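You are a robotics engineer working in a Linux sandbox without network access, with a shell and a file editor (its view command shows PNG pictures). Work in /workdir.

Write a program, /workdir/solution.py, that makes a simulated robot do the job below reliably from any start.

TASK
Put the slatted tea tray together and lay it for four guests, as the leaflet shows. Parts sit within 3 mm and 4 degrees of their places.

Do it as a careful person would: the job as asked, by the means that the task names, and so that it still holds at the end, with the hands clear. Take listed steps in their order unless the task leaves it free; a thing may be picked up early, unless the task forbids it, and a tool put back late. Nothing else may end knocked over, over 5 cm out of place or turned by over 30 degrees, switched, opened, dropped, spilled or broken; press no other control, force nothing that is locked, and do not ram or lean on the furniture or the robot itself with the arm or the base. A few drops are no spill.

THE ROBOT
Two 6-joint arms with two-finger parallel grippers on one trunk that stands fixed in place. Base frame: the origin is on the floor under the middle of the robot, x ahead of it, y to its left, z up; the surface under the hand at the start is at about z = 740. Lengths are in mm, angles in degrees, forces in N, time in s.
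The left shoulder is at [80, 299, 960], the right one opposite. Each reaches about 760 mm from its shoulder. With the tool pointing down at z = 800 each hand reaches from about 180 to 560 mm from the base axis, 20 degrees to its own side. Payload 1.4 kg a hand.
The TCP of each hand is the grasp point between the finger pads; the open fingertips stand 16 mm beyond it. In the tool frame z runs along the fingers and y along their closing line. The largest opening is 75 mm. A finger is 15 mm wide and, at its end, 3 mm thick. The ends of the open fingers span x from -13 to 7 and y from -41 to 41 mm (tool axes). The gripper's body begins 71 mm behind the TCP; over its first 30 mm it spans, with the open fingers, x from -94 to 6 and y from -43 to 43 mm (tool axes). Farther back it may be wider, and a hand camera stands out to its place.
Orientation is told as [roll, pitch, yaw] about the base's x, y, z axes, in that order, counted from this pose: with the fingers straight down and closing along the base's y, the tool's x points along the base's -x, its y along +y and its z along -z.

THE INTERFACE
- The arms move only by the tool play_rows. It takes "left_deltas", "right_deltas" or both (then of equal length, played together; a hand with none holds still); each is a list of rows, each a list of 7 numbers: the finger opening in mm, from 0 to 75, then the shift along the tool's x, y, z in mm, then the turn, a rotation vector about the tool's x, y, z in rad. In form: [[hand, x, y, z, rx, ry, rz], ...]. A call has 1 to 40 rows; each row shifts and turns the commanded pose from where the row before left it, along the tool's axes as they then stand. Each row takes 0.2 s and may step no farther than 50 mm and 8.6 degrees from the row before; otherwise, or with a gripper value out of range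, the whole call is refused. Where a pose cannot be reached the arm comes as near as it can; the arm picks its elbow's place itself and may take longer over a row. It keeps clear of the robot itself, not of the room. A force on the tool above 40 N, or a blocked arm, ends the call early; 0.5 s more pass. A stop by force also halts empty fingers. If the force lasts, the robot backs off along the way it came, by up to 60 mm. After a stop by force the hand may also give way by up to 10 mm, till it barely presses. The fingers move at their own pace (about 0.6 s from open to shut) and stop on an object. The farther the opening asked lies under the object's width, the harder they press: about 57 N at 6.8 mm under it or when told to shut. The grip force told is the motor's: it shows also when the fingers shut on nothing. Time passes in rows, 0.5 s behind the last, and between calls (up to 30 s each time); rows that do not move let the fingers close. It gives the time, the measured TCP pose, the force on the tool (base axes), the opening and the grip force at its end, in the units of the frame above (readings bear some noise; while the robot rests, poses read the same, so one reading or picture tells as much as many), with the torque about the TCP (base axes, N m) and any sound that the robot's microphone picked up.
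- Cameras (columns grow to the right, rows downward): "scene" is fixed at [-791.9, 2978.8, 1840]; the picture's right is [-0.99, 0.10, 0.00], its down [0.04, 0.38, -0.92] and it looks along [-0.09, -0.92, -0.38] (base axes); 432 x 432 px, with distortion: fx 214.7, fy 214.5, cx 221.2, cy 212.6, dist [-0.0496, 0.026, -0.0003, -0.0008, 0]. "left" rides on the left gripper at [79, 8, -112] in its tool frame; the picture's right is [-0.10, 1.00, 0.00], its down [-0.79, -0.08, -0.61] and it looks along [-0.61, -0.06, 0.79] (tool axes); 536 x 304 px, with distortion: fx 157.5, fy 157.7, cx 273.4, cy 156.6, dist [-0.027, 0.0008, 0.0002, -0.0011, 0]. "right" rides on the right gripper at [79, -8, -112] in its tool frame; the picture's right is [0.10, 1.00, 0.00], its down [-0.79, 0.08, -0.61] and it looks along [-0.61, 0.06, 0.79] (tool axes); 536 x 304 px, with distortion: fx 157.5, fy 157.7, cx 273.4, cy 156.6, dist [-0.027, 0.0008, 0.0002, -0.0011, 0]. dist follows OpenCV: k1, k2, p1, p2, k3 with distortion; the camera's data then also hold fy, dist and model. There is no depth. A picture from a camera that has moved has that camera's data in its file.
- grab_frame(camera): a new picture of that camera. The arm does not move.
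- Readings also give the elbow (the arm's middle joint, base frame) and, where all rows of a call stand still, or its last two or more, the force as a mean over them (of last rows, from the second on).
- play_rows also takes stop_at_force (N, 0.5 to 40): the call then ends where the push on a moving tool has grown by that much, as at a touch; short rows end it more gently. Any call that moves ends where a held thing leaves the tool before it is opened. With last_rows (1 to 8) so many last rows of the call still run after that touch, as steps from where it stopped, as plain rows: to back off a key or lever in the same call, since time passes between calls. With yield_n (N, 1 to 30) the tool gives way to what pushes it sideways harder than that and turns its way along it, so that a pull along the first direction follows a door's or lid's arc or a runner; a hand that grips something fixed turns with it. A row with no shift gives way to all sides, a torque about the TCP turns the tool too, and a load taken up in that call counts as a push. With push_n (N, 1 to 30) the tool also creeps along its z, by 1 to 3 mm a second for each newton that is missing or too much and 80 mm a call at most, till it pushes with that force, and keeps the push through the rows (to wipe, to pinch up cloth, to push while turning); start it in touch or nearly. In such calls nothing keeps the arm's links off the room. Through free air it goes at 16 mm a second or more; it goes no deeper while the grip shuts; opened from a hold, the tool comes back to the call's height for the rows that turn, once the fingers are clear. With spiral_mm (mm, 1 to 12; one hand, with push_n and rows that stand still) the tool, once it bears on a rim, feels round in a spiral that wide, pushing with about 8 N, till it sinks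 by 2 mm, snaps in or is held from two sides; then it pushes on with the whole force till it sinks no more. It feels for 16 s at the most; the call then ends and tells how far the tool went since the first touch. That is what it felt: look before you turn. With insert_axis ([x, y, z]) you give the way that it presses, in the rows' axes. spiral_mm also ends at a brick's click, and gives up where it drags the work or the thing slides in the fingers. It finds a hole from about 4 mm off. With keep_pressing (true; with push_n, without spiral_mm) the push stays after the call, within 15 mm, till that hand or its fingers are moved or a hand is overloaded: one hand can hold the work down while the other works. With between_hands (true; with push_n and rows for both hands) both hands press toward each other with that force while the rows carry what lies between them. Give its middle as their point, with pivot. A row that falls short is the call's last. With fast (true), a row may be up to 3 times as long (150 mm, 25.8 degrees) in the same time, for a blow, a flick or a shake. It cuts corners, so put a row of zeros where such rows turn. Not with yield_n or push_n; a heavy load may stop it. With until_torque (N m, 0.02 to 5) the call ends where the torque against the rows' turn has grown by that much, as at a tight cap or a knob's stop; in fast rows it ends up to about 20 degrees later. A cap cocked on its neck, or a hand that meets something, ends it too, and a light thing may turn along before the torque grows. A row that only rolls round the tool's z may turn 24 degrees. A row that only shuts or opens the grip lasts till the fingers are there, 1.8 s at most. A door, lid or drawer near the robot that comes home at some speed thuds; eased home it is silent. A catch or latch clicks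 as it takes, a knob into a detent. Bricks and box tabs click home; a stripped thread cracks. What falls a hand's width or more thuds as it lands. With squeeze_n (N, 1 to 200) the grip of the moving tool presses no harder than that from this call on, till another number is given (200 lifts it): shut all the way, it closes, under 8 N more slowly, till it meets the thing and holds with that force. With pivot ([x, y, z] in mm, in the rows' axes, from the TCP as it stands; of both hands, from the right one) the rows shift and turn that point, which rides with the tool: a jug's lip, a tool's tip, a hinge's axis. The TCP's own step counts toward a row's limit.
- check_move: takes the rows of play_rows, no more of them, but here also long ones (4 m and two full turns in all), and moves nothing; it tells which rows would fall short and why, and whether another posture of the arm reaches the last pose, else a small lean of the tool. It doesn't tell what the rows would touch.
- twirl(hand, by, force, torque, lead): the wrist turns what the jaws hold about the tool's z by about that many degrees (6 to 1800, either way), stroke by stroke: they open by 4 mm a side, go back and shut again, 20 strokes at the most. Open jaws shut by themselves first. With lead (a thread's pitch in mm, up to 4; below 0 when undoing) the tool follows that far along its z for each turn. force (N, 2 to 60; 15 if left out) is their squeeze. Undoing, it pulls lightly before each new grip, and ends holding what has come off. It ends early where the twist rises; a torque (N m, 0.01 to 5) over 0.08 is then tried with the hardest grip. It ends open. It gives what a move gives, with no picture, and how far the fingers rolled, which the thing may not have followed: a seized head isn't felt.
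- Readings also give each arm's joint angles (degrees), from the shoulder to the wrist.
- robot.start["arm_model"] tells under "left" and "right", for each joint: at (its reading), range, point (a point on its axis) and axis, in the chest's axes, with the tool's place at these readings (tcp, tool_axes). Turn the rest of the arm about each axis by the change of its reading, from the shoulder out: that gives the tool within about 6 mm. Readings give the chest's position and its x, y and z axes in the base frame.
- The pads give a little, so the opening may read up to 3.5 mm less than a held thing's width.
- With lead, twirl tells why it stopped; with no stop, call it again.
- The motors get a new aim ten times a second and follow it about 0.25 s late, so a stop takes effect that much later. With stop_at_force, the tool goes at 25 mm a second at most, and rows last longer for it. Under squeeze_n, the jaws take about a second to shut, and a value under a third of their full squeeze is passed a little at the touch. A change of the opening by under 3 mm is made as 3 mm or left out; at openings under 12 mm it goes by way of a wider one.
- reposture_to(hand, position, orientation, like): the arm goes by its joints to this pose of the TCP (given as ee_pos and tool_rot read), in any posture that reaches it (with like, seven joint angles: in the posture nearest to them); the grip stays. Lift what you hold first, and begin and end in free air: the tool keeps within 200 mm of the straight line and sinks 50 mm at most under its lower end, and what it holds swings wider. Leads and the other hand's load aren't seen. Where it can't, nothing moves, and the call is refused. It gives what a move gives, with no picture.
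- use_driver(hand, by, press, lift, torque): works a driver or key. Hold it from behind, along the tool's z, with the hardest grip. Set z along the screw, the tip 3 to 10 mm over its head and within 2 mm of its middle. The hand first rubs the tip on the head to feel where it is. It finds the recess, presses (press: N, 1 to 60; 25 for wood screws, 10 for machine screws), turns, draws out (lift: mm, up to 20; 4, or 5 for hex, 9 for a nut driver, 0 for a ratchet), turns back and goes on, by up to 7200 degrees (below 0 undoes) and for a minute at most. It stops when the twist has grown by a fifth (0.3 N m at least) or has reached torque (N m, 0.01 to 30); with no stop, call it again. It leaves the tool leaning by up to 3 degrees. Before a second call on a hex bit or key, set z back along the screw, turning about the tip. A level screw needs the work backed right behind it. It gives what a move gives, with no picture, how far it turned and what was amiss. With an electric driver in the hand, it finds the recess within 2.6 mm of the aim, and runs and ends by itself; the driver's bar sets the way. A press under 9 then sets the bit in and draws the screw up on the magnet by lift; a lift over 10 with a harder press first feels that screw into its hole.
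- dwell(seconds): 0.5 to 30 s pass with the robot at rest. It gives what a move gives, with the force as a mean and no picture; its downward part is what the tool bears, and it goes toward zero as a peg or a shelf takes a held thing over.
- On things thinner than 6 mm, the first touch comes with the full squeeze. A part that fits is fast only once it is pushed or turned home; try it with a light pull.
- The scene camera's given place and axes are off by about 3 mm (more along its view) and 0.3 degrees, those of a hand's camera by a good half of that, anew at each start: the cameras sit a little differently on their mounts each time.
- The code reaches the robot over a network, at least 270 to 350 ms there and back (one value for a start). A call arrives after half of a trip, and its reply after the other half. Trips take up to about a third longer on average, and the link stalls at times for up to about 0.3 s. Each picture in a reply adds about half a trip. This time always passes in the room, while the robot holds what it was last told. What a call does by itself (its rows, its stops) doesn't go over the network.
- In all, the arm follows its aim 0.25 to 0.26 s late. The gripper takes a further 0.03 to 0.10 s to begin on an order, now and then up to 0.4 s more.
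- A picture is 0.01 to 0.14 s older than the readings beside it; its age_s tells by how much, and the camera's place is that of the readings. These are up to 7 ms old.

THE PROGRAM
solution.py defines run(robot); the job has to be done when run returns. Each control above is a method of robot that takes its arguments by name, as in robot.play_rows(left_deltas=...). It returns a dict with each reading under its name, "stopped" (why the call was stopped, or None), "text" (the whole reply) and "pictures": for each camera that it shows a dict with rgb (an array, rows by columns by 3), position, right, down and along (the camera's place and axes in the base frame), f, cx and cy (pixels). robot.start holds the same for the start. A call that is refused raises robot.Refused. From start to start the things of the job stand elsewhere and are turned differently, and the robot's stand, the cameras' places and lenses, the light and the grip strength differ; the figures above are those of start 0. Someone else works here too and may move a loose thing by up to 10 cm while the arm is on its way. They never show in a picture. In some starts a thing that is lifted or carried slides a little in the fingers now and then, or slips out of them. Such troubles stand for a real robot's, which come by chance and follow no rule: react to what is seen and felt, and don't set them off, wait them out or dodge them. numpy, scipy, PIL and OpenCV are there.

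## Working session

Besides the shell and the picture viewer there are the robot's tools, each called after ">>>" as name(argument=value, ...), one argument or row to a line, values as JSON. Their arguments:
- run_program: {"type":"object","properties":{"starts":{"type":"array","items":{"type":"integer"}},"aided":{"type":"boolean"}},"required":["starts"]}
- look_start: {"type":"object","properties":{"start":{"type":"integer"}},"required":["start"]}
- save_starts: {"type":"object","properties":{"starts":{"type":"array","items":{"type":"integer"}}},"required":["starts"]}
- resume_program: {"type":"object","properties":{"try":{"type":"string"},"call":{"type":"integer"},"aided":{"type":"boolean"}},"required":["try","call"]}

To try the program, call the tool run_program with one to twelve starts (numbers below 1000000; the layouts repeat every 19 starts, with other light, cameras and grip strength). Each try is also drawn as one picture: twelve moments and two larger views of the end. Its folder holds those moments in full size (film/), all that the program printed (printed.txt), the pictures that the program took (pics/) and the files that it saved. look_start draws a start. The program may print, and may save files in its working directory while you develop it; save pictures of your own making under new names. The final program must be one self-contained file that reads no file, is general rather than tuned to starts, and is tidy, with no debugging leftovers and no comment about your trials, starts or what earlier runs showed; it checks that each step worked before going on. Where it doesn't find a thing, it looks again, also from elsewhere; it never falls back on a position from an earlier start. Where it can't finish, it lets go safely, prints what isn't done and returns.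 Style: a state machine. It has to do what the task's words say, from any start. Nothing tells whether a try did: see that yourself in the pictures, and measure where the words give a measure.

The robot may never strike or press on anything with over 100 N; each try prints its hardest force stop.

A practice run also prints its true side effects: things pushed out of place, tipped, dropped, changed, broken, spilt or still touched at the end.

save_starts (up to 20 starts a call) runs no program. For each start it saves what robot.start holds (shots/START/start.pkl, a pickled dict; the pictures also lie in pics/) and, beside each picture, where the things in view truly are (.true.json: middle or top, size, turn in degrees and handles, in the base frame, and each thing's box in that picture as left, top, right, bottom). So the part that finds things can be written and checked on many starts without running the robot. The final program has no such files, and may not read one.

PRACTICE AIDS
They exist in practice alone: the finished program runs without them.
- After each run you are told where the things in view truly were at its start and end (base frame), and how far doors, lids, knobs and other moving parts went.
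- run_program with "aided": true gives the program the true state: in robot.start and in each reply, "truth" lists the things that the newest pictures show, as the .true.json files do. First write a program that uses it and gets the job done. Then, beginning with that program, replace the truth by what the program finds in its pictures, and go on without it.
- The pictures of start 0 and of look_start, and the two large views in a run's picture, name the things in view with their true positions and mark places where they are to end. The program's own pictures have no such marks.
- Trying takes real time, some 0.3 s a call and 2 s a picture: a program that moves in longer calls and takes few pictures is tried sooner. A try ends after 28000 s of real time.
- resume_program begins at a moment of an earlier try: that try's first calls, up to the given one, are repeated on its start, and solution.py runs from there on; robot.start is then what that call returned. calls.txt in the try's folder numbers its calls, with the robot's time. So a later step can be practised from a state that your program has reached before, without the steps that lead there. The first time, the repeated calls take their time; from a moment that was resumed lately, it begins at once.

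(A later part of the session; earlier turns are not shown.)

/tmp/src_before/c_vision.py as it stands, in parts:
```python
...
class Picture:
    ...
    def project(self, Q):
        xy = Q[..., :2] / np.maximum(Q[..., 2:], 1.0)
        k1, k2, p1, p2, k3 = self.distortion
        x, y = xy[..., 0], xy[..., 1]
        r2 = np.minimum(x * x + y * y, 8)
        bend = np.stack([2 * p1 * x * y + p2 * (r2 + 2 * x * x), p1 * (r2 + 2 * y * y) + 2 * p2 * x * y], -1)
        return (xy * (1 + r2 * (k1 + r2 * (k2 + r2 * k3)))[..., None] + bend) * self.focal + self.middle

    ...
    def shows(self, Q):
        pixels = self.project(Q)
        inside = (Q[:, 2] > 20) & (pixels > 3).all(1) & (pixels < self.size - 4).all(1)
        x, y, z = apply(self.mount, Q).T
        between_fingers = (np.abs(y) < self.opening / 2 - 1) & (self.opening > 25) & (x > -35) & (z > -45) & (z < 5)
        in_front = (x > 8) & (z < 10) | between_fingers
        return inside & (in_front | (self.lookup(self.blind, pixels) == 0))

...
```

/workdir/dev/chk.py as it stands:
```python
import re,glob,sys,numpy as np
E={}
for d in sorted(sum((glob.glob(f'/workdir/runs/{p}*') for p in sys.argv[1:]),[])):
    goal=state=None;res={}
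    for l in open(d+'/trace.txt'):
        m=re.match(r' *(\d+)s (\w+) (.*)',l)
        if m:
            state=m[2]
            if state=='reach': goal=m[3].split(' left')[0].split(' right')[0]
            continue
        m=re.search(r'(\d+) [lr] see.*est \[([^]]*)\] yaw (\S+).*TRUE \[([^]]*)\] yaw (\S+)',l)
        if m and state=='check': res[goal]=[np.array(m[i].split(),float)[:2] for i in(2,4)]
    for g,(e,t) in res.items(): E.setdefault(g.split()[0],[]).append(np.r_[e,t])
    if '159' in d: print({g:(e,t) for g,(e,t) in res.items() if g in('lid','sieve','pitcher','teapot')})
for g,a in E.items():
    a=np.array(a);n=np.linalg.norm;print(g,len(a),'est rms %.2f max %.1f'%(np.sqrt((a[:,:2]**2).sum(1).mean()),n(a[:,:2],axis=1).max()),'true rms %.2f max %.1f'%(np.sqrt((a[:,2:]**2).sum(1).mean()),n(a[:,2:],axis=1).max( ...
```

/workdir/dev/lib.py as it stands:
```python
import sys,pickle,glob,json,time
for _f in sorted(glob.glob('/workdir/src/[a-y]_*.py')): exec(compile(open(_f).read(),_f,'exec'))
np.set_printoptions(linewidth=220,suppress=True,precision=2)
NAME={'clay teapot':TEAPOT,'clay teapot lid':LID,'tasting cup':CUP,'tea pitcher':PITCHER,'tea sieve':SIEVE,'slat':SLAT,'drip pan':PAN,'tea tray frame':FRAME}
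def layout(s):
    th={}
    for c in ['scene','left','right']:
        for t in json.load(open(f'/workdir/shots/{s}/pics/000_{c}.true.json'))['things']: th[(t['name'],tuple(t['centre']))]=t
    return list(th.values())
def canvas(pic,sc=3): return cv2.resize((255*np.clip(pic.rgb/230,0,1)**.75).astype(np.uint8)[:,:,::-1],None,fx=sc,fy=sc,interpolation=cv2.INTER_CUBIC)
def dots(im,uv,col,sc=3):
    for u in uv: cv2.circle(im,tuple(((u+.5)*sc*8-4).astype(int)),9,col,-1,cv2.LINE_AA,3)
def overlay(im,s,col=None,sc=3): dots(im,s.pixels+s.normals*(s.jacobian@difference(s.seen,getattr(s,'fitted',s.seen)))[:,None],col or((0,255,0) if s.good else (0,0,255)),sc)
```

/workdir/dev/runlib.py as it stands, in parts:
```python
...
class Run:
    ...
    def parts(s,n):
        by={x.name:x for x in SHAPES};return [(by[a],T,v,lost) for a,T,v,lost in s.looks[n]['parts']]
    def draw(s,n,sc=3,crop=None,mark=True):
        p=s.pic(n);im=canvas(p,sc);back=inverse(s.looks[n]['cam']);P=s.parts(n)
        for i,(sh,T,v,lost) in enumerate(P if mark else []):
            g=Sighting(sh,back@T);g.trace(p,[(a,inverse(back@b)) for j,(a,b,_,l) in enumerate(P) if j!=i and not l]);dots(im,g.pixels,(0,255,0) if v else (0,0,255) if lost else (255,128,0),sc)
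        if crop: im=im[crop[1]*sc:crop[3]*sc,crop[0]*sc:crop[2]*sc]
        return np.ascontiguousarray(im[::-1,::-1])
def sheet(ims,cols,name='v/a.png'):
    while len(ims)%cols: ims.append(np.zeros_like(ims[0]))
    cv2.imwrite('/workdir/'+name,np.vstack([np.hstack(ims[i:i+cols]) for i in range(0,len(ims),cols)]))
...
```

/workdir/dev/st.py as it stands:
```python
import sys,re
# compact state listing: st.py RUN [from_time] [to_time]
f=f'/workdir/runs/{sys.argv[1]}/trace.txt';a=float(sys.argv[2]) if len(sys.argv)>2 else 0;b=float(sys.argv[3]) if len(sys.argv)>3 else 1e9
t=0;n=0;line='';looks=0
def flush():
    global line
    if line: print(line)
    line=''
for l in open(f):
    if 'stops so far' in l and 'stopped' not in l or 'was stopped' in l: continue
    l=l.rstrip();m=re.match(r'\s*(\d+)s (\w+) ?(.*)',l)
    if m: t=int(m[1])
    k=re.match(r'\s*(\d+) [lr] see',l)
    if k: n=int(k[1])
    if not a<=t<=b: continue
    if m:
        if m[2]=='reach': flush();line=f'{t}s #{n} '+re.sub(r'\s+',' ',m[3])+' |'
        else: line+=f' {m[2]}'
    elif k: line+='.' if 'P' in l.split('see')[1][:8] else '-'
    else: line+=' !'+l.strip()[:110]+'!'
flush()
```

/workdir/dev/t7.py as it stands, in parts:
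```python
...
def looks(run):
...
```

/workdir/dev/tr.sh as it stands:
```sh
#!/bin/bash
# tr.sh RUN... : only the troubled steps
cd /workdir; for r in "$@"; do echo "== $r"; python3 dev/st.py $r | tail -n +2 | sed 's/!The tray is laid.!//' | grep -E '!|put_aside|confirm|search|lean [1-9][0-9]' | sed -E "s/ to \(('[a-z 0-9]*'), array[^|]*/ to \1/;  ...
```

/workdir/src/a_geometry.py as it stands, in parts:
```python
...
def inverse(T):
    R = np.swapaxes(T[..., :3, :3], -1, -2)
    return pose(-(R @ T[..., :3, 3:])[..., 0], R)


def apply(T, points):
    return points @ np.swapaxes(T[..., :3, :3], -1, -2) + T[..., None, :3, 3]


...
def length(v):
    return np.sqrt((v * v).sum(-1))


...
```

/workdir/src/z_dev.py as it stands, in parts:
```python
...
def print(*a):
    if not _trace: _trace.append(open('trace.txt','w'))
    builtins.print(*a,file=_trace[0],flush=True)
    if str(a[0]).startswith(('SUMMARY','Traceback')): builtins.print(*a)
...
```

```bash
cd /workdir/dev; python3 fin.py 032; cd ..; python3 dev/chk.py 032; python3 dev/st.py 032_start174 | cut -c1-170 | head -120
```

```text
032_start159 rip pan 1.4 slat 1.4 teapot 1.4 lid 1.4 pitcher 1.0/2 sieve 2.0 cup 2.0
032_start174 rip pan 2.0 slat 1.5 teapot 0.5 lid 1.2 pitcher 0.7/1 sieve 1.2 cup 2.3
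032_start187 rip pan 1.4 slat 1.4 teapot 1.0 lid 0.0 pitcher 1.4/1 sieve 1.0 cup 1.4
032_start189 rip pan 1.4 slat 1.4 teapot 1.4 lid 1.4 pitcher 1.0 sieve 1.0 cup 1.0
032_start190 rip pan 1.0 slat 1.0 teapot 0.0 lid 1.4 pitcher 0.0/1 sieve 1.0 cup 1.4
032_start191 rip pan 1.0 slat 1.4 teapot 0.0 lid 1.0 pitcher 1.4 sieve 1.0 cup 1.4
032_start192 rip pan 1.4 slat 1.4 teapot 1.4 lid 0.0 pitcher 1.0/1 sieve 2.2 cup 1.4
032_start193 rip pan 1.4 slat 2.1 teapot 1.1 lid 0.7 pitcher 0.7 sieve 0.7 cup 1.8
032_start194 rip pan 2.0 slat 1.0 teapot 1.4 lid 0.0 pitcher 1.0 sieve 1.4 cup 2.8!!
032_start195 rip pan 0.0 slat 1.4 teapot 2.2/2 lid 2.0 pitcher 1.4/1 sieve 1.0 cup 1.0
032_start196 rip pan 2.2 slat 1.4 teapot 1.4 lid 1.0 pitcher 1.0/1 sieve 1.4 cup 2.2
032_start197 rip pan 1.0 slat 1.4 teapot 2.0/1 lid 2.0 pitcher 1.0 sieve 0.0 cup 1.0
{'pitcher': (array([-0.1,  0.3]), array([-1.,  0.])), 'teapot': (array([ 1.4, -0.3]), array([3., 0.])), 'sieve': (array([-0.9,  0.5]), array([-1., -0.])), 'lid': (array([-0.8, -0.2]), array([-1.,  0.]))}
drip 12 est rms 1.05 max 1.6 true rms 1.38 max 2.2 err mean [ 0.33 -0.42] sd [0.49 0.39]
slat 70 est rms 0.70 max 1.2 true rms 1.05 max 1.7 err mean [-0.11 -0.04] sd [0.61 0.54]
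pitcher 12 est rms 0.90 max 1.4 true rms 1.07 max 1.4 err mean [-0.41 -0.34] sd [0.38 0.35]
teapot 11 est rms 0.89 max 1.4 true rms 1.53 max 3.0 err mean [1.01 0.38] sd [0.75 0.45]
sieve 12 est rms 0.79 max 1.6 true rms 1.00 max 1.4 err mean [-0.32  0.01] sd [0.55 0.46]
lid 11 est rms 1.17 max 1.7 true rms 1.28 max 2.2 err mean [-1.    0.51] sd [0.71 0.71]
cup 47 est rms 1.01 max 1.6 true rms 1.27 max 2.8 err mean [-0.11 -0.07] sd [0.58 0.39]
 survey------------
49s #25 drip pan left fam 0 at [636. 183.4 740. ] lean 0 tilt 30 to ('drip pan', array([463.5, 12.9])) |. grasp........ carry.. set_down.... put_aside carry.. set_aside..
134s #84 drip pan left fam 0 at [635.9 194.1 740.1] lean 0 tilt 30 to ('drip pan', array([465.8, 10.7])) |. grasp... carry.. set_down...... check....
191s #123 drip pan left fam 0 at [467.3 12.3 748.2] lean 0 tilt 0 to ('drip pan', array([465., 11.])) |. grasp.. carry.. set_down...... check..
244s #155 slat 1 left fam 0 at [ 224. -202.6 740. ] lean 0 tilt 10 to ('slat 1', array([537.4, 79.6])) |. grasp.... carry.. set_down....... feel_in......... check...
346s #222 slat 2 right fam 0 at [ 329.3 -183.7 740. ] lean 0 tilt 0 to ('table', array([ 305., -165.])) |. grasp.. carry.. set_aside.. check..
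383s #244 slat 2 left fam 0 at [ 304.5 -165.2 740. ] lean 0 tilt 20 to ('slat 2', array([509.5, 52.9])) |. grasp.. carry.. set_down....... feel_in. check...
452s #285 slat 3 right fam 0 at [ 341.4 -247.6 740. ] lean 0 tilt 0 to ('table', array([ 275., -165.])) |. grasp.... carry.. set_aside.. check..
497s #313 slat 3 left fam 0 at [ 275.1 -164.4 740. ] lean 0 tilt 10 to ('slat 3', array([480.6, 25.5])) |. grasp..... carry.. set_down....... feel_in......... feel_in....
643s #409 slat 4 right fam 0 at [ 409.6 -284.1 740.1] lean 1 tilt 1 to ('slat 4', array([451.6, -1.7])) |. grasp..... carry.. set_down.... check...
699s #448 slat 5 right fam 0 at [ 447.5 -420.8 740. ] lean 0 tilt 10 to ('slat 5', array([422.1, -30. ])) |. grasp.... !TEXT 462 ['stopped in row 6 (right hand): the held
740s #476 slat 5 right fam 0 at [ 448.3 -419.3 740. ] lean 0 tilt 10 to ('slat 5', array([422.3, -28.7])) |. grasp.. !TEXT 484 ['stopped in row 6 (right hand): the held t
779s #498 slat 5 right fam 0 at [ 445.1 -415.5 740. ] lean 0 tilt 10 to ('slat 5', array([422.7, -27.9])) |. grasp.. carry.. set_down.. check...
821s #521 slat 6 right fam 0 at [ 197.3 -125.1 740.3] lean 0 tilt 20 to ('slat 6', array([393.2, -57.6])) |. grasp... carry-. set_down..... feel_in. check...
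879s #558 pitcher right fam 0 at [ 393.6 -475. 739.7] lean 0 tilt 10 to ('pitcher', array([445.9, -55.6])) |. grasp.. carry.. set_down............ check..
954s #606 teapot left fam 2 at [793.4 288.1 739.9] lean 1 tilt 57 to ('table', array([275., -75.])) |.
960s #609 teapot left fam 2 at [793.5 289. 739.9] lean 1 tilt 57 to ('table', array([605., 285.])) |. grasp...... carry.. set_aside.... check..
1014s #648 teapot left fam 0 at [607.6 286.5 740. ] lean 0 tilt 30 to ('teapot', array([531.7, 26.8])) |.
1018s #650 teapot left fam 0 at [611.7 287.1 740. ] lean 0 tilt 30 to ('table', array([575., 255.])) |. grasp... carry.. set_aside.... check..
1066s #680 teapot left fam 0 at [575.4 255.2 740. ] lean 0 tilt 30 to ('teapot', array([531.4, 27.4])) |. grasp..... carry.. set_down........ check..
1136s #725 sieve right fam 0 at [ 235.8 -385.6 740.3] lean 0 tilt 0 to ('sieve', array([445.5, -55.6])) |. grasp.. carry.. set_down........... check..
1205s #771 lid left fam 0 at [690.9 346.8 739.7] lean 0 tilt 38 to ('table', array([635., 345.])) |. grasp........ carry.. set_aside.. check..
1258s #811 lid left fam 0 at [633. 348.1 740. ] lean 0 tilt 30 to ('lid', array([532.5, 27.1])) |. grasp.. carry.. set_down............ check..
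1330s #859 cup 1 right fam 0 at [ 517. -204.3 739.7] lean 0 tilt 0 to ('table', array([ 275., -105.])) |. grasp...... carry.. set_aside.. check..
1385s #893 cup 1 left fam 0 at [ 276.3 -105.1 740.1] lean 0 tilt 0 to ('cup 1', array([499.4, 109.2])) |. grasp.... carry.. set_down......................... check..
1505s #981 cup 2 right fam 0 at [ 580. -163.5 739.7] lean 0 tilt 20 to ('cup 2', array([453.9, 66. ])) |. grasp...... carry.. set_down............... check....
1612s #1056 cup 2 left fam 0 at [455.2 68. 788.5] lean 0 tilt 0 to ('cup 2', array([454.8, 66.1])) |. grasp.... carry.. set_down... check..
1662s #1086 cup 3 right fam 0 at [624.4 -86.4 739.8] lean 1 tilt 38 to ('table', array([ 305., -105.])) |. grasp.. carry. !TEXT 1097 ['stopped in row 16 (right hand): the
1707s #1111 cup 3 right fam 7 at [ 425.8 -155.5 753.3] lean 61 tilt 25 to None |. grasp.. carry. put_aside carry.. set_aside.. check..
1748s #1133 cup 3 right fam 0 at [ 427.4 -196.7 740. ] lean 0 tilt 10 to ('cup 3', array([415.6, 19.4])) |. grasp.... carry.. set_down.... check..
1799s #1166 cup 4 right fam 0 at [690.4 -14.2 739.7] lean 0 tilt 58 to ('table', array([ 305., -105.])) |. grasp------- carry- !TEXT 1191 ['stopped in row 11 (right hand)
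1875s #1207 cup 4 right fam 0 at [627. -23.3 740. ] lean 0 tilt 58 to ('table', array([ 305., -105.])) |. grasp------ carry.. set_aside..- check..
1941s #1243 cup 4 left fam 0 at [ 303.8 -102.4 740.2] lean 0 tilt 0 to ('cup 4', array([365.7, -19.4])) |. grasp.... carry.. set_down....... check....
2029s #1291 cup 4 left fam 0 at [366.6 -18.1 788.5] lean 0 tilt 10 to ('cup 4', array([365. , -19.2])) |. grasp.... carry.. set_down................ check.. inspect.. fin
```

```bash
cd /workdir; dev/tr.sh 032_start189 032_start159 | cut -c1-190 | head -150
```

```text
== 032_start189
1413s #929 cup 4 left fam 0 at [626 699 739] lean 0 tilt 58 to 'table'|. grasp--. carry.- set_aside-. !the force on the tool passed its limit at ! recover carry. put_aside carry.. set_aside.
1492s #979 cup 4 left fam 0 at [450 585. 740. ] lean 0 tilt 0 to 'cup 4'|. grasp..... carry.. set_down.. check.. inspect.. finish  
== 032_start159
445s #301 slat 6 left fam 0 at [655 33 739] lean 0 tilt 30 to 'table'|. grasp... carry. !the held thing left the tool! recover search-----
1277s #884 cup 3 left fam 0 at [497 469 740] lean 1 tilt 1 to 'cup 3'|. grasp... !grasp: the cup is not where it was! recover.
1343s #927 cup 4 left fam 0 at [565 549 739] lean 1 tilt 31 to 'cup 4'|. grasp.... carry.. set_down... check.. inspect.. finish  
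```

```bash
cd /workdir; awk '/^ *[0-9]+s/{t=$1+0} t>=1799 && t<=1941' runs/032_start174/trace.txt | cut -c1-200; echo; awk '/^ *[0-9]+s/{t=$1+0} t>=1413 && t<=1492' runs/032_start189/trace.txt | cut -c1-200; echo;  awk '/reach cup 4/{p=1} p' runs/032_start194/trace.txt | cut -c1-200
```

```text
  1799s reach cup 4 right fam 0 at [690.4 -14.2 739.7] lean 0 tilt 58 to ('table', array([ 305., -105.]))
   1168 r see  6F P0.95   grasp [60.5  2.2 34.4  0.1  1.1  0.3] M[690.4 -14.2 755.6] L0 T[699.0, 1.0, 756.0] 34.0 0
  1804s grasp 
   1170 r see  3F --   grasp [ 9.3  0.2  9.3  0.2 -0.6 -0.8] M[690.4 -14.2 755.6] L0 T[699.0, 1.0, 756.0] 34.0 0
   1173 r see  3F --   grasp [20.5  1.3 10.5 -0.4  0.2  0.3] M[690.4 -14.2 755.6] L0 T[699.0, 1.0, 756.0] 34.0 0
   1176 r see  3F --   grasp [16.1 -0.7  8.7  0.2 -0.2 -0.4] M[690.4 -14.2 755.6] L0 T[699.0, 1.0, 756.0] 34.0 0
   1178 r see  2F --   grasp [-2.6 -1.2 -0.6 -0.  -0.4  0.2] M[690.4 -14.1 755.6] L0 T[699.0, 1.0, 756.0] 34.0 0
   1181 r see  3F --   grasp [3.8 0.7 1.4 0.  0.1 0.3] M[690.4 -14.1 755.6] L0 T[699.0, 1.0, 756.0] 34.0 0
   1184 r see  3F --   grasp [ 8.4  1.6  1.7 -0.4  0.9  0.1] M[690.4 -14.1 755.6] L0 T[699.0, 1.0, 756.0] 34.0 0
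   1187 r see  3F --   grasp [ 4.2  0.4  1.4 -0.1  0.2 -0.1] M[690.4 -14.1 755.6] L0 T[699.0, 1.0, 756.0] 34.0 0
  1833s carry width 46.9
   1190 r see  3F --   inhand [-4.2 -1.2  0.5 -0.2 -0.6 -0.1]
   TEXT 1191 ['stopped in row 11 (right hand): the held thing left the tool; the commanded pose is now the measured one']
carry: the right arm was stopped: stopped in row 11 (right hand): the held thing left the tool; the commanded pose is now the measured one
  1839s recover 
  1845s search 
   1197 r see 13F -- ['cup'] 
   1200 l see 14F -- ['cup'] 
   1203 r see 13F -- ['cup'] 
   1205 r see 13F -- ['cup'] 
   1207 r see 10F -- ['cup'] 
  1875s reach cup 4 right fam 0 at [627.  -23.3 740. ] lean 0 tilt 58 to ('table', array([ 305., -105.]))
   1209 r see 12F P0.93   grasp [51.4  7.  33.1 -1.2 -0.4  1.1] M[626.3 -23.2 756. ] L0 T[635.0, -10.0, 756.0] 47.0 0
  1883s grasp 
   1211 r see  4F --   grasp [12.8 -4.8  9.5  1.1 -0.7 -1.2] M[626.1 -23.3 756. ] L0 T[635.0, -10.0, 756.0] 47.0 0
   1214 r see  6F --   grasp [16.2 -0.5  9.3  0.2  0.   0. ] M[626.  -23.3 756. ] L0 T[635.0, -10.0, 756.0] 47.0 0
   1216 r see  6F --   grasp [-5.7 -1.1 -2.7  0.3 -0.3 -0.5] M[626.  -23.3 756. ] L0 T[635.0, -10.0, 756.0] 47.0 0
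   1219 r see  4F --   grasp [2.2 0.1 0.9 0.2 0.4 0.1] M[625.9 -23.3 756. ] L0 T[635.0, -10.0, 756.0] 47.0 0
   1222 r see  4F --   grasp [ 2.4  2.5  1.3 -0.2  0.4  0.3] M[625.9 -23.3 756. ] L0 T[635.0, -10.0, 756.0] 47.0 0
   1225 r see  5F --   grasp [10.6  4.6  4.5 -0.7  0.7  0.9] M[625.9 -23.3 756. ] L0 T[635.0, -10.0, 756.0] 47.0 0
  1909s carry width 46.0
   1228 r see 12F P0.57   inhand [-8.8 -0.7 -2.6  0.6 -0.9 -0.7]
   1230 r see  6F P0.86   est [-4.3 -0.7 19.6] yaw -0.0 lean 1.3 inhand [-9.4 -0.1 -2.   0.7 -1.5 -1.2]
  1917s set_aside 
   1232 r see  5F P0.52   est [-3.9 -2.   5. ] yaw -0.0 lean 1.1 inhand [-9.6  0.2 -1.4  0.7 -1.4 -1.5]
   1235 r see  5F P0.59   est [1.5 0.6 7.9] yaw -0.0 lean 0.4 inhand [-9.7  0.3 -1.2  0.8 -1.3 -1.6]
   1237 r see  4F --   est [-0.1 -0.4 -0.6] yaw -0.0 lean 0.4 inhand [-9.7  0.3 -1.2  0.8 -1.3 -1.6]
  1930s check width 56.1
   1241 r see  9F P0.59   est [-1.   2.   0.1] yaw 0.0 lean 0.0 M[ 304.  -103.   756.1] L0 T[314.0, -96.0, 756.0] 67.0 0
   1243 r see 12F P0.76   est [-1.2  2.6  0.2] yaw -0.0 lean 0.0 M[ 303.8 -102.4  756.2] L0 T[314.0, -96.0, 756.0] 67.0 0
  1941s reach cup 4 left fam 0 at [ 303.8 -102.4  740.2] lean 0 tilt 0 to ('cup 4', array([365.7, -19.4]))
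   1246 l see  5F P1.00   grasp [ 3.9 -5.9 58.6  0.4  0.   0.1] M[ 303.3 -102.6  756.2] L0 T[314.0, -96.0, 756.0] 67.0 0

  1413s reach cup 4 left fam 0 at [626.6 699.6 739.8] lean 0 tilt 58 to ('table', array([455., 555.]))
    931 l see  1  P0.89   grasp [56.9 -1.4 36.6  0.1  0.8 -0.2]
  1418s grasp 
    933 l see  0  --   grasp [16.9 -2.3 11.2  0.3 -0.1 -0.1]
    936 l see  0  --   grasp [18.1 -1.8 10.9  0.1  0.1 -0.1]
    938 l see  1  P0.59   grasp [-0.5  0.3  0.9  0.  -0.1 -0. ]
  1434s carry width 46.1
    941 l see  1  P0.56   inhand [-6.2 -1.2  0.2  0.2 -0.9 -0.4]
    943 l see  5F --   est [ 3.6  0.5 20.3] yaw 0.0 lean 0.6 inhand [-6.2 -1.2  0.3  0.2 -0.9 -0.4]
  1438s set_aside 
    945 l see  5F --   est [-1.6 -3.2  5.5] yaw -0.0 lean 0.9 inhand [-6.2 -1.2  0.3  0.2 -0.9 -0.4]
    948 l see  6F P0.74   est [-16.    9.7  20.7] yaw -0.0 lean 30.8 inhand [ -2.4  -0.7   4.2  -0.3 -32.2   0.9]
   TEXT 949 ['stopped in row 16 (left hand): the force on the tool passed its limit at 40 N (the readings are from after the stop); the commanded pose is now the measured one']
set_aside: the left arm was stopped: stopped in row 16 (left hand): the force on the tool passed its limit at 40 N (the readings are from after the stop); the commanded pose is now the measured one
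  1450s recover 
  1453s carry width 46.1
    953 l see  5  P0.57   inhand [ -3.1  -3.7   2.8  -1.6 -32.    5.3]
  1453s put_aside 
  1453s carry width 46.1
    954 l see  5  P0.81   inhand [-5.5  0.3 -1.7  0.4 -1.  -1.6]
    956 l see  4F P0.91   est [-11.8  -6.4  22. ] yaw 0.0 lean 0.8 inhand [-5.5 -0.1 -0.4  0.3 -1.  -1.1]
  1459s set_aside 
    958 l see  5F P0.74   est [-4.5 -5.9  3.4] yaw -0.0 lean 1.3 inhand [-5.8 -0.3  0.2  0.2 -0.9 -0.9]
    961 l see  5F P0.79   est [-5.1 -1.8 10.5] yaw -0.0 lean 0.4 inhand [-5.8 -0.4  0.3  0.2 -1.  -0.7]
    964 l see  5F P0.75   est [-2.4 -2.3  7.7] yaw 0.0 lean 0.2 inhand [-5.9 -0.4  0.4  0.1 -1.  -0.6]
    966 l see  5F P0.82   est [ 0.  -0.4  3.3] yaw -0.0 lean 0.1 inhand [-6.  -0.4  0.5  0.1 -1.1 -0.6]
  1478s search 
    971 l see 14F -- ['cup']  est [ 3.3  1.5 -3.5] yaw -0.0 lean 29.0
    973 l see  6F -- ['cup']  est [ 3.3  1.5 -3.5] yaw -0.0 lean 29.0
    975 l see  6F -- ['cup']  est [ 3.3  1.5 -3.5] yaw -0.0 lean 29.0
    977 l see 11F -- ['cup']  est [ 3.3  1.5 -3.5] yaw -0.0 lean 29.0
    979 l see  7F -- ['cup']  est [ 3.3  1.5 -3.5] yaw -0.0 lean 29.0
  1492s reach cup 4 left fam 0 at [450.9 585.  740. ] lean 0 tilt 0 to ('cup 4', array([350. , 272.5]))
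    981 l see  7F P1.00   grasp [-5.1 -2.7 58.   0.5 -0.1 -0.4]

  1038s reach cup 4 left fam 0 at [509.8 690.2 740. ] lean 1 tilt 30 to ('cup 4', array([269.3, 310.3]))
    661 l see  1  P0.96   grasp [33.4  3.9 53.3 -0.2  0.8  0.5] M[509.6 690.2 756. ] L1 T[512.0, 690.0, 756.0] 54.0 0
  1043s grasp 
    663 l see  1  P0.96   grasp [ 9.2  1.3 18.5  0.1 -0.1  0.2] M[509.6 690.2 756. ] L1 T[512.0, 690.0, 756.0] 54.0 0
    665 l see  1  P0.91   grasp [ 0.9  0.6  1.7  0.   0.2 -0.1] M[509.7 690.2 756. ] L1 T[512.0, 690.0, 756.0] 54.0 0
  1055s carry width 47.1
    668 l see  1  P0.83   inhand [ 2.9  0.1  3.1 -0.3  2.7  0.8]
    670 l see  9F P0.83   est [-2.8 -1.7 24. ] yaw -0.0 lean 1.1 TRUE [-2. -2. 25.] yaw -0.0 tilt 3 inhand [ 2.4  0.   3.5 -0.2  4.1  0.7]
  1063s set_down 
    672 l see 10F P0.81   est [-0.9 -0.1  5.9] yaw -0.0 lean 0.8 TRUE [ 0. -1.  8.] yaw -0.0 tilt 4 inhand [ 2.4 -0.   3.5 -0.1  4.5  0.7]
    674 l see  9F P0.72   est [ 0.1 -1.3 -1.7] yaw -0.0 lean 1.3 TRUE [ 2. -2.  0.] yaw -0.0 tilt 1 inhand [ 2.6  0.1  3.8 -0.3  6.3  0.8]
  1073s check width 56.8
    678 l see 13F P0.96   est [ 1.5 -0.3 -0. ] yaw -0.0 lean 0.0 TRUE [ 2. -2.  0.] yaw -0.0 tilt 0 M[268.2 308.8 804.9] L0 T[271.0, 307.0, 804.0] 72.0 0
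    680 l see 15F P0.96   est [ 1.5 -0.4 -0. ] yaw 0.0 lean 0.0 TRUE [ 2. -2.  0.] yaw -0.0 tilt 0 M[268.1 308.9 804.9] L0 T[271.0, 307.0, 804.0] 72.0 0
  1077s inspect 
    682 l see 15F P1.00   est [ 1.5 -0.6 -0. ] yaw 0.0 lean 0.0 TRUE [ 2. -2.  0.] yaw -0.0 tilt 0
    684 l see 15F P1.00   est [ 1.4 -0.8 -0. ] yaw -0.0 lean 0.0 TRUE [ 2. -2.  0.] yaw -0.0 tilt 0
  1083s finish 
The tray is laid.
SUMMARY troubles 0 states 168 [('pitcher', 2)] undone []
```

```bash
cd /workdir/dev; python3 - <<'E'
from runlib import *
R=Run('032_start174');S=Run('032_start189')
ims=[R.draw(n,5,(200,70,350,200)) for n in (1173,1178,1216,1232)]+[S.draw(n,5,(200,70,350,200)) for n in (945,948)]
sheet(ims,3,'v/b.png')
E
```

```text
(no output)
```

View /workdir/v/b.png

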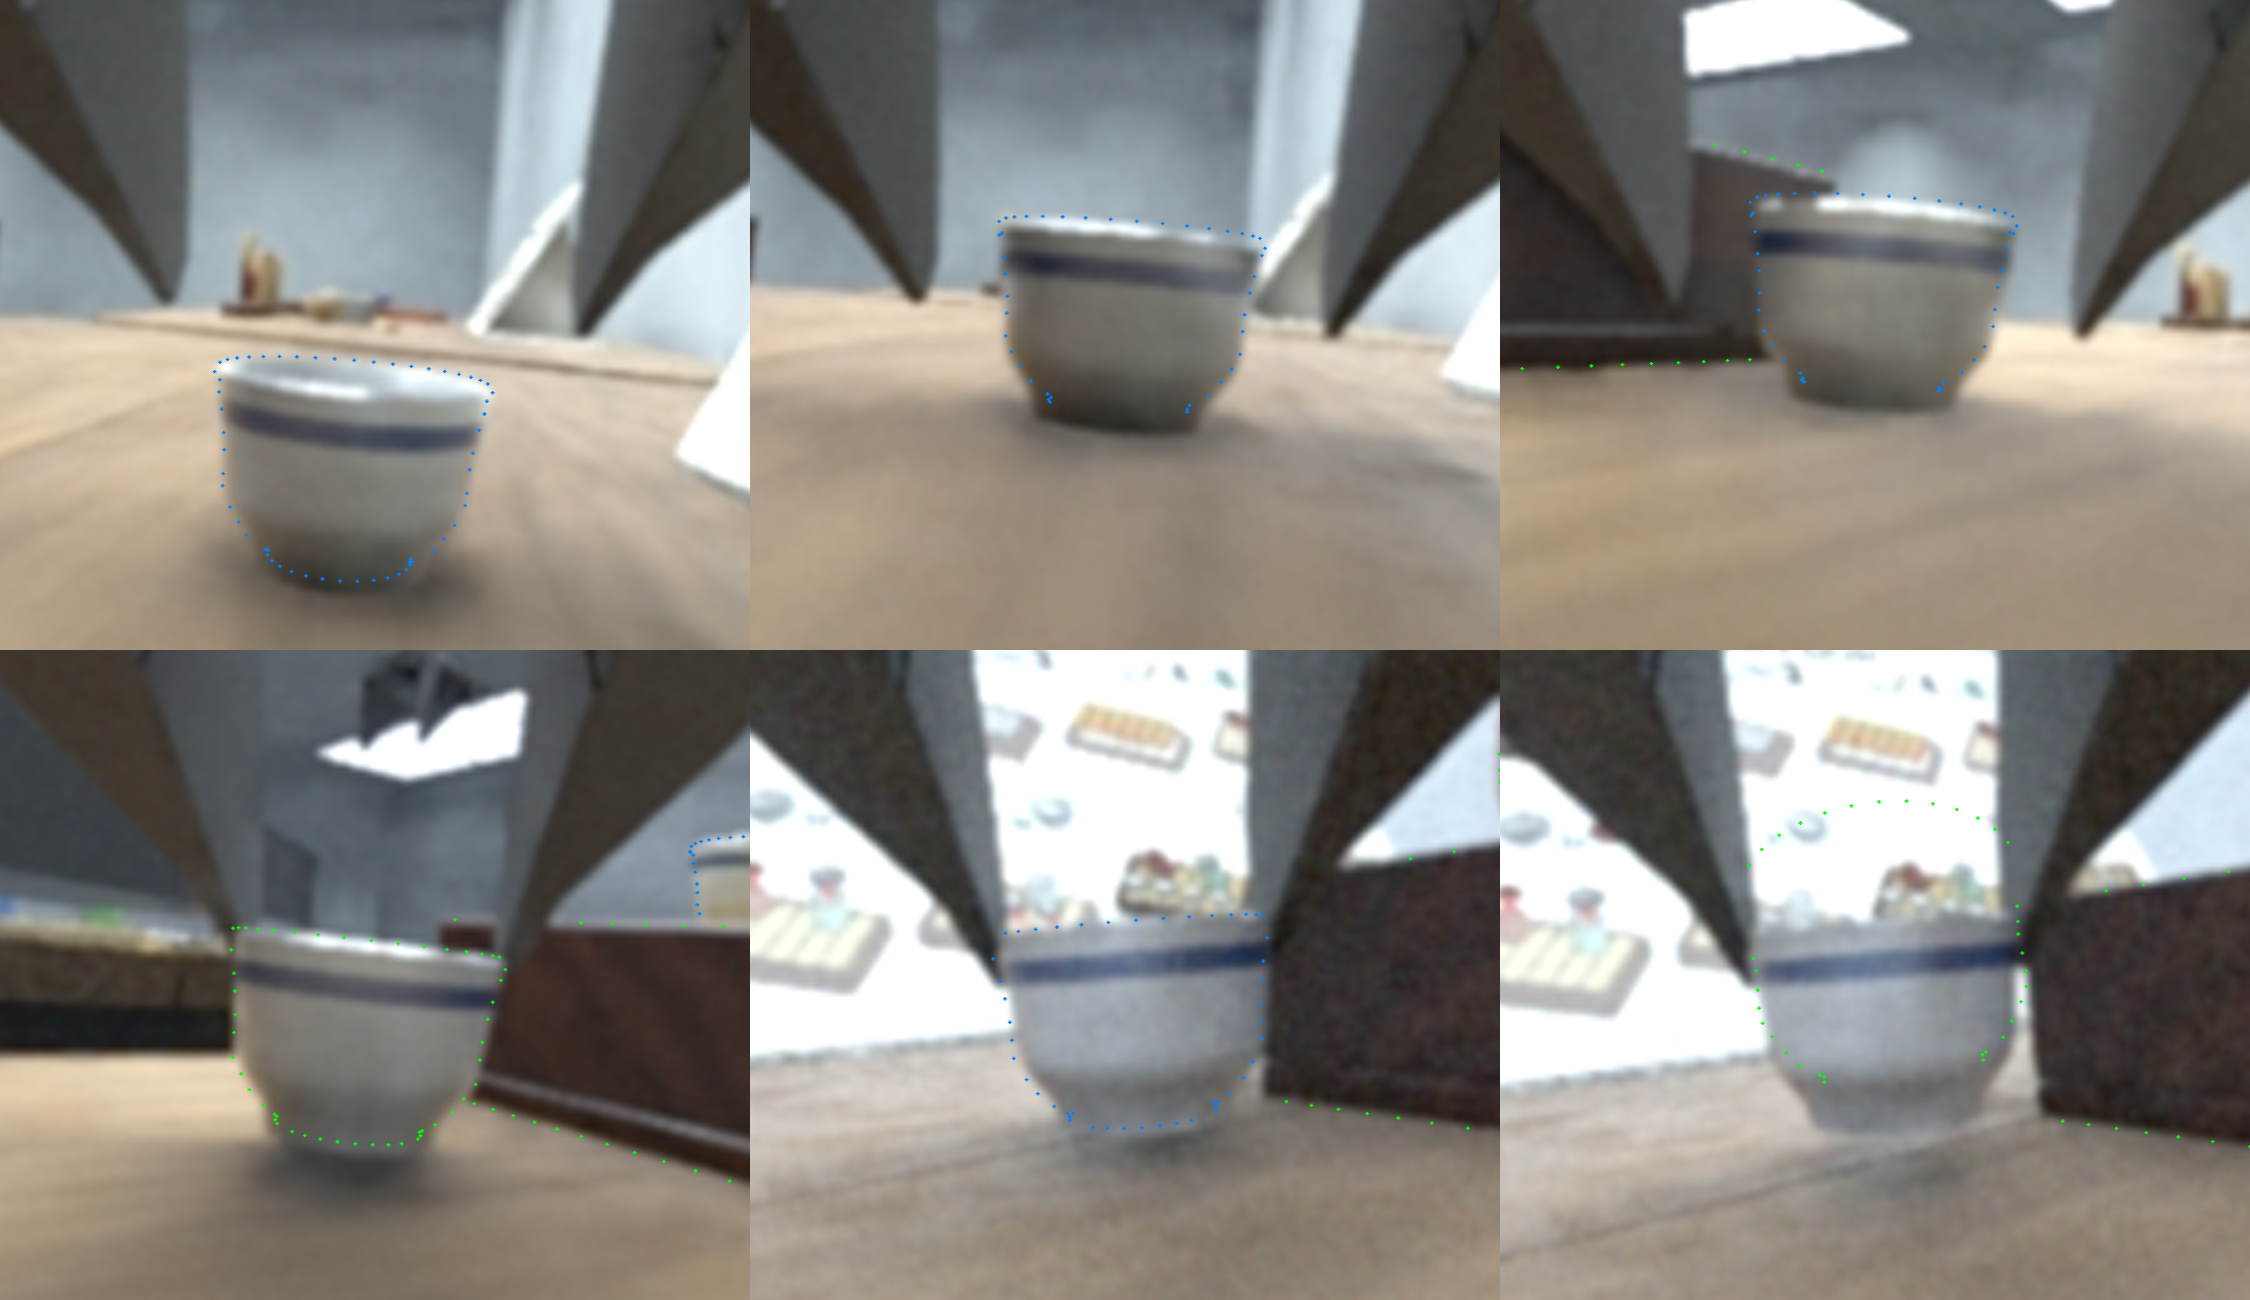

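```bash
cd /workdir/dev; cat > /tmp/band.py <<'E'
import sys;sys.path.insert(0,'/workdir/dev')
from runlib import *
import os
zs=np.arange(18,32,0.25);res=[]
for name in sorted(os.listdir('/workdir/runs')):
    if not name.startswith('032'): continue
    R=Run(name);k=0
    for n,l in R.looks.items():
        if l['state'] not in('grasp','carry','set_down','set_aside','check'): continue
        for sh,T,v,lost in R.parts(n):
            if sh is not CUP or not v: continue
            seen=inverse(l['cam'])@T;eye=inverse(seen)[:3,3]
            if length(eye)>175 or not 0.15<(eye[2]-26)/length(eye)<0.55: continue
            pic=R.pic(n);a=np.arctan2(eye[1],eye[0])+np.radians(np.linspace(-25,25,9))
            r=np.interp(zs,CUP.body.z,CUP.body.r)
            P=np.stack([r[:,None]*np.cos(a),r[:,None]*np.sin(a),zs[:,None]+0*a],-1);Q=apply(seen,P.reshape(-1,3))
            if not pic.shows(Q).all(): continue
            c=cv2.remap(pic.rgb,pic.project(Q).reshape(len(zs),9,2).astype(np.float32),None,cv2.INTER_CUBIC).mean(1)[:,0]
            d=np.gradient(c);lo,hi=zs[d.argmin()],zs[d.argmax()]
            res.append((lo,hi,(eye[2]-26)/length(eye),c.min()/c.max()))
res=np.array(res);print(len(res))
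for a,b in((.15,.3),(.3,.42),(.42,.55)):
    m=(res[:,2]>a)&(res[:,2]<=b);print(a,m.sum(),np.median(res[m],0),np.percentile(res[m,:2],[15,85],axis=0).T.ravel())
E
python3 /tmp/band.py
```

```text
156
0.15 10 [25.5  30.88  0.25  0.36] [23.84 27.5  28.   31.75]
0.3 27 [24.25 28.    0.34  0.32] [23.75 27.25 27.5  31.75]
0.42 119 [24.75 29.25  0.48  0.4 ] [23.93 27.5  27.75 31.75]
```

```bash
cd /workdir/dev; sed -i 's/res.append((lo,hi,(eye\[2\]-26)\/length(eye),c.min()\/c.max()))/m=zs<29.5;res.append((zs[m][d[m].argmin()],zs[c.argmin()],zs[m][d[m].argmax()],(eye[2]-26)\/length(eye),c.min()\/c.max()));P_.append(c)/; s/res=\[\]/res=[];P_=[]/; s/res\[:,2\]/res[:,3]/g; s/res\[m,:2\]/res[m,:3]/' /tmp/band.py; echo 'np.set_printoptions(linewidth=250,precision=0,suppress=True);print(zs[::2]*10);[print(p[::2]) for p in P_[::9]]' >> /tmp/band.py; python3 /tmp/band.py
```

```text
156
0.15 10 [25.5  27.75 28.    0.25  0.36] [23.84 27.5  25.43 29.75 24.34 28.99]
0.3 27 [24.25 26.   27.5   0.34  0.32] [23.75 27.25 25.5  29.5  23.65 28.05]
0.42 119 [24.75 26.75 27.75  0.48  0.4 ] [23.93 27.5  25.75 29.75 22.5  28.75]
[180. 185. 190. 195. 200. 205. 210. 215. 220. 225. 230. 235. 240. 245. 250. 255. 260. 265. 270. 275. 280. 285. 290. 295. 300. 305. 310. 315.]
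[113. 113. 114. 115. 116. 116. 117. 116. 116. 113. 109. 104.  95.  86.  76.  67.  60.  56.  57.  62.  70.  79.  90.  99. 107. 113. 118. 122.]
[ 98.  99. 100. 101. 102. 102. 102. 102. 100.  96.  89.  80.  70.  60.  52.  48.  47.  51.  58.  66.  76.  85.  93.  99. 104. 110. 116. 126.]
[105. 105. 105. 105. 105. 105. 104. 103. 100.  96.  89.  82.  72.  64.  57.  54.  54.  59.  68.  77.  86.  94. 100. 105. 107. 111. 115. 120.]
[ 94.  95.  95.  96.  96.  96.  96.  96.  95.  92.  86.  75.  64.  52.  45.  40.  40.  44.  53.  65.  78.  90.  97. 101. 102. 104. 110. 120.]
[133. 133. 133. 133. 133. 133. 133. 134. 135. 136. 137. 138. 139. 139. 135. 126. 109.  87.  66.  53.  46.  44.  48.  56.  73.  95. 117. 131.]
[ 94.  95.  96.  95.  96.  96.  96.  96.  97.  97.  96.  85.  57.  39.  38.  38.  39.  38.  38.  47.  77.  98. 101. 100. 100. 100. 100. 101.]
[118. 119. 120. 120. 121. 122. 122. 123. 123. 124. 125. 126. 127. 127. 127. 125. 122. 114. 103.  90.  76.  65.  55.  49.  49.  54.  64.  76.]
[ 99.  99. 100. 101. 102. 102. 103. 103. 102. 100.  93.  81.  66.  51.  42.  35.  35.  38.  49.  63.  79.  92. 100. 104. 105. 106. 106. 108.]
[ 94.  95.  95.  96.  96.  96.  96.  97.  96.  93.  87.  73.  58.  44.  37.  33.  32.  37.  44.  55.  69.  81.  91.  95.  97.  96.  99. 104.]
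[ 95.  95.  96.  96.  97.  97.  98.  98.  98.  98.  98.  99.  99. 100. 100. 100.  95.  86.  72.  59.  49.  44.  43.  44.  50.  60.  77.  91.]
[100. 101. 102. 102. 103. 103. 103. 102. 100.  97.  91.  83.  75.  67.  61.  57.  56.  59.  66.  72.  81.  88.  95. 100. 104. 107. 111. 114.]
[85. 85. 86. 86. 86. 87. 87. 87. 86. 84. 79. 73. 64. 54. 45. 38. 36. 39. 46. 55. 66. 76. 83. 88. 89. 90. 92. 98.]
[ 98.  99. 100. 100. 100. 100. 100. 100.  98.  96.  91.  85.  76.  66.  56.  49.  44.  45.  50.  58.  67.  76.  85.  92.  97. 101. 106. 112.]
[124. 124. 125. 126. 127. 127. 128. 128. 127. 122. 113.  97.  79.  60.  49.  42.  41.  48.  60.  77.  96. 114. 125. 130. 132. 133. 135. 142.]
[108. 108. 109. 109. 110. 111. 111. 112. 112. 113. 114. 114. 115. 116. 116. 115. 112. 104.  92.  79.  67.  56.  48.  45.  44.  48.  56.  68.]
[108. 109. 109. 110. 110. 110. 111. 111. 111. 112. 112. 113. 114. 114. 115. 113. 111. 104.  93.  81.  68.  58.  49.  45.  44.  47.  54.  65.]
[114. 115. 116. 116. 117. 117. 117. 117. 116. 114. 110. 103.  94.  82.  70.  59.  52.  50.  54.  62.  73.  85.  97. 107. 115. 120. 125. 129.]
[106. 106. 106. 106. 106. 106. 107. 107. 107. 108. 108. 109. 109. 108. 106. 101.  93.  81.  69.  59.  51.  46.  44.  44.  47.  55.  65.  77.]
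```

```bash
cd /workdir/dev; sed -i 's/P_.append(c)/P_.append(c);print(name[-3:],n,l["state"][:5],zs[c.argmin()],round(res[-1][3],2),end=" | ")/; $d' /tmp/band.py; python3 /tmp/band.py | fold -w 220
```

```text
159 931 grasp 26.75 0.52 | 159 934 grasp 26.75 0.53 | 159 937 grasp 28.75 0.51 | 159 939 grasp 26.0 0.44 | 159 942 carry 28.5 0.45 | 159 944 carry 29.25 0.47 | 159 946 set_d 29.75 0.48 | 159 949 set_d 29.75 0.48 | 159 95
1 set_d 30.0 0.48 | 174 994 grasp 25.75 0.54 | 174 1003 carry 25.75 0.54 | 174 1005 carry 25.5 0.55 | 174 1007 set_d 25.75 0.54 | 174 1010 set_d 25.75 0.54 | 174 1013 set_d 25.5 0.54 | 174 1016 set_d 25.5 0.53 | 174 1019
 set_d 25.5 0.53 | 174 1022 set_d 25.5 0.54 | 174 1024 set_d 25.75 0.53 | 174 1026 set_d 25.5 0.53 | 174 1028 set_d 25.5 0.53 | 174 1031 set_d 25.5 0.53 | 174 1034 set_d 25.5 0.53 | 174 1037 set_d 25.5 0.53 | 174 1040 se
t_d 25.75 0.53 | 174 1043 set_d 25.75 0.53 | 174 1045 set_d 25.75 0.52 | 174 1091 grasp 25.75 0.42 | 174 1093 grasp 25.5 0.32 | 174 1096 carry 30.0 0.51 | 174 1241 check 26.0 0.28 | 187 565 grasp 26.25 0.42 | 187 568 gra
sp 26.25 0.43 | 187 571 grasp 26.0 0.42 | 187 574 grasp 26.0 0.43 | 187 576 grasp 25.75 0.32 | 187 579 carry 28.5 0.33 | 187 581 carry 29.25 0.37 | 187 583 set_a 29.5 0.37 | 187 586 set_a 29.75 0.37 | 187 588 set_a 29.75
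 0.37 | 189 868 carry 26.25 0.53 | 190 372 grasp 26.25 0.39 | 190 377 grasp 25.0 0.3 | 190 380 grasp 26.5 0.31 | 190 383 grasp 25.25 0.29 | 190 386 grasp 25.0 0.32 | 190 788 grasp 26.5 0.53 | 190 791 grasp 26.75 0.52 | 1
90 794 grasp 26.75 0.52 | 190 796 grasp 26.75 0.44 | 190 799 carry 28.75 0.46 | 190 801 carry 29.5 0.47 | 190 803 set_d 29.5 0.48 | 190 806 set_d 29.75 0.48 | 190 809 set_d 29.75 0.48 | 190 812 set_d 29.75 0.48 | 190 815
 set_d 29.75 0.48 | 190 817 set_d 29.75 0.48 | 190 870 grasp 26.25 0.36 | 190 873 grasp 26.0 0.34 | 190 876 grasp 26.0 0.33 | 190 879 grasp 26.0 0.31 | 190 884 grasp 25.75 0.22 | 190 887 carry 29.0 0.24 | 190 889 carry 2
9.75 0.25 | 190 891 set_a 29.75 0.25 | 190 893 set_a 29.75 0.24 | 190 897 check 26.25 0.42 | 192 555 grasp 26.5 0.28 | 192 670 grasp 26.0 0.52 | 192 673 grasp 26.0 0.52 | 192 675 grasp 25.75 0.44 | 192 678 grasp 25.75 0.
44 | 192 681 grasp 26.0 0.44 | 192 684 carry 29.0 0.43 | 192 686 carry 29.25 0.47 | 192 688 set_d 29.5 0.47 | 192 690 set_d 29.5 0.48 | 192 701 grasp 25.75 0.31 | 192 704 grasp 25.5 0.33 | 192 712 carry 29.0 0.24 | 192 7
28 check 28.0 0.4 | 193 950 grasp 25.75 0.55 | 193 953 carry 26.0 0.54 | 193 955 carry 25.75 0.54 | 193 957 set_d 25.75 0.54 | 193 960 set_d 25.75 0.54 | 193 963 set_d 25.75 0.54 | 193 965 set_d 25.75 0.54 | 193 967 set_
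d 25.75 0.53 | 193 969 set_d 25.75 0.53 | 193 972 set_d 25.75 0.54 | 193 975 set_d 25.75 0.54 | 193 978 set_d 25.75 0.54 | 193 981 set_d 25.75 0.53 | 193 984 set_d 25.75 0.53 | 193 986 set_d 26.0 0.53 | 193 1050 grasp 26
.0 0.45 | 193 1053 grasp 26.0 0.43 | 193 1055 grasp 25.5 0.34 | 193 1058 grasp 25.75 0.34 | 193 1061 grasp 25.5 0.32 | 193 1067 carry 28.75 0.34 | 193 1069 carry 29.5 0.37 | 193 1071 set_a 29.5 0.38 | 193 1073 set_a 29.7
5 0.38 | 193 1139 check 26.0 0.41 | 194 663 grasp 26.25 0.52 | 194 665 grasp 26.0 0.44 | 194 668 carry 28.5 0.44 | 194 670 carry 29.5 0.46 | 194 672 set_d 29.75 0.46 | 194 674 set_d 28.5 0.48 | 195 637 grasp 26.25 0.52 |
 195 640 grasp 26.25 0.52 | 195 642 grasp 26.0 0.43 | 195 645 grasp 25.75 0.44 | 195 648 grasp 26.0 0.43 | 195 651 carry 25.75 0.4 | 195 653 carry 28.75 0.45 | 195 655 set_d 29.25 0.46 | 195 658 set_d 29.5 0.46 | 195 660
 set_d 29.5 0.46 | 195 662 set_d 29.5 0.47 | 195 664 set_d 29.75 0.47 | 195 667 set_d 29.75 0.47 | 195 669 set_d 29.5 0.47 | 195 671 set_d 29.75 0.47 | 195 673 set_d 29.75 0.47 | 195 676 set_d 29.75 0.47 | 195 678 set_d 
29.75 0.47 | 195 680 set_d 29.75 0.47 | 195 682 set_d 29.75 0.47 | 195 685 set_d 29.75 0.48 | 195 688 set_d 29.75 0.48 | 195 691 set_d 29.75 0.48 | 195 693 set_d 29.75 0.48 | 196 665 carry 26.5 0.54 | 196 671 set_d 26.75
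 0.55 | 196 681 grasp 26.75 0.5 | 196 684 grasp 26.75 0.53 | 196 686 grasp 26.75 0.45 | 196 689 grasp 27.75 0.45 | 196 692 grasp 26.5 0.45 | 196 695 carry 28.5 0.45 | 196 697 carry 29.25 0.48 | 196 699 set_d 29.5 0.48 | 
196 702 set_d 29.75 0.48 | 196 704 set_d 29.75 0.48 | 197 567 grasp 26.0 0.52 | 197 569 grasp 26.25 0.43 | 197 572 carry 28.0 0.45 | 197 574 carry 29.25 0.48 | 197 576 set_d 29.5 0.48 | 197 578 set_d 29.25 0.48 | 156
0.15 10 [25.5  27.75 28.    0.25  0.36] [23.84 27.5  25.43 29.75 24.34 28.99]
0.3 27 [24.25 26.   27.5   0.34  0.32] [23.75 27.25 25.5  29.5  23.65 28.05]
0.42 119 [24.75 26.75 27.75  0.48  0.4 ] [23.93 27.5  25.75 29.75 22.5  28.75]
```

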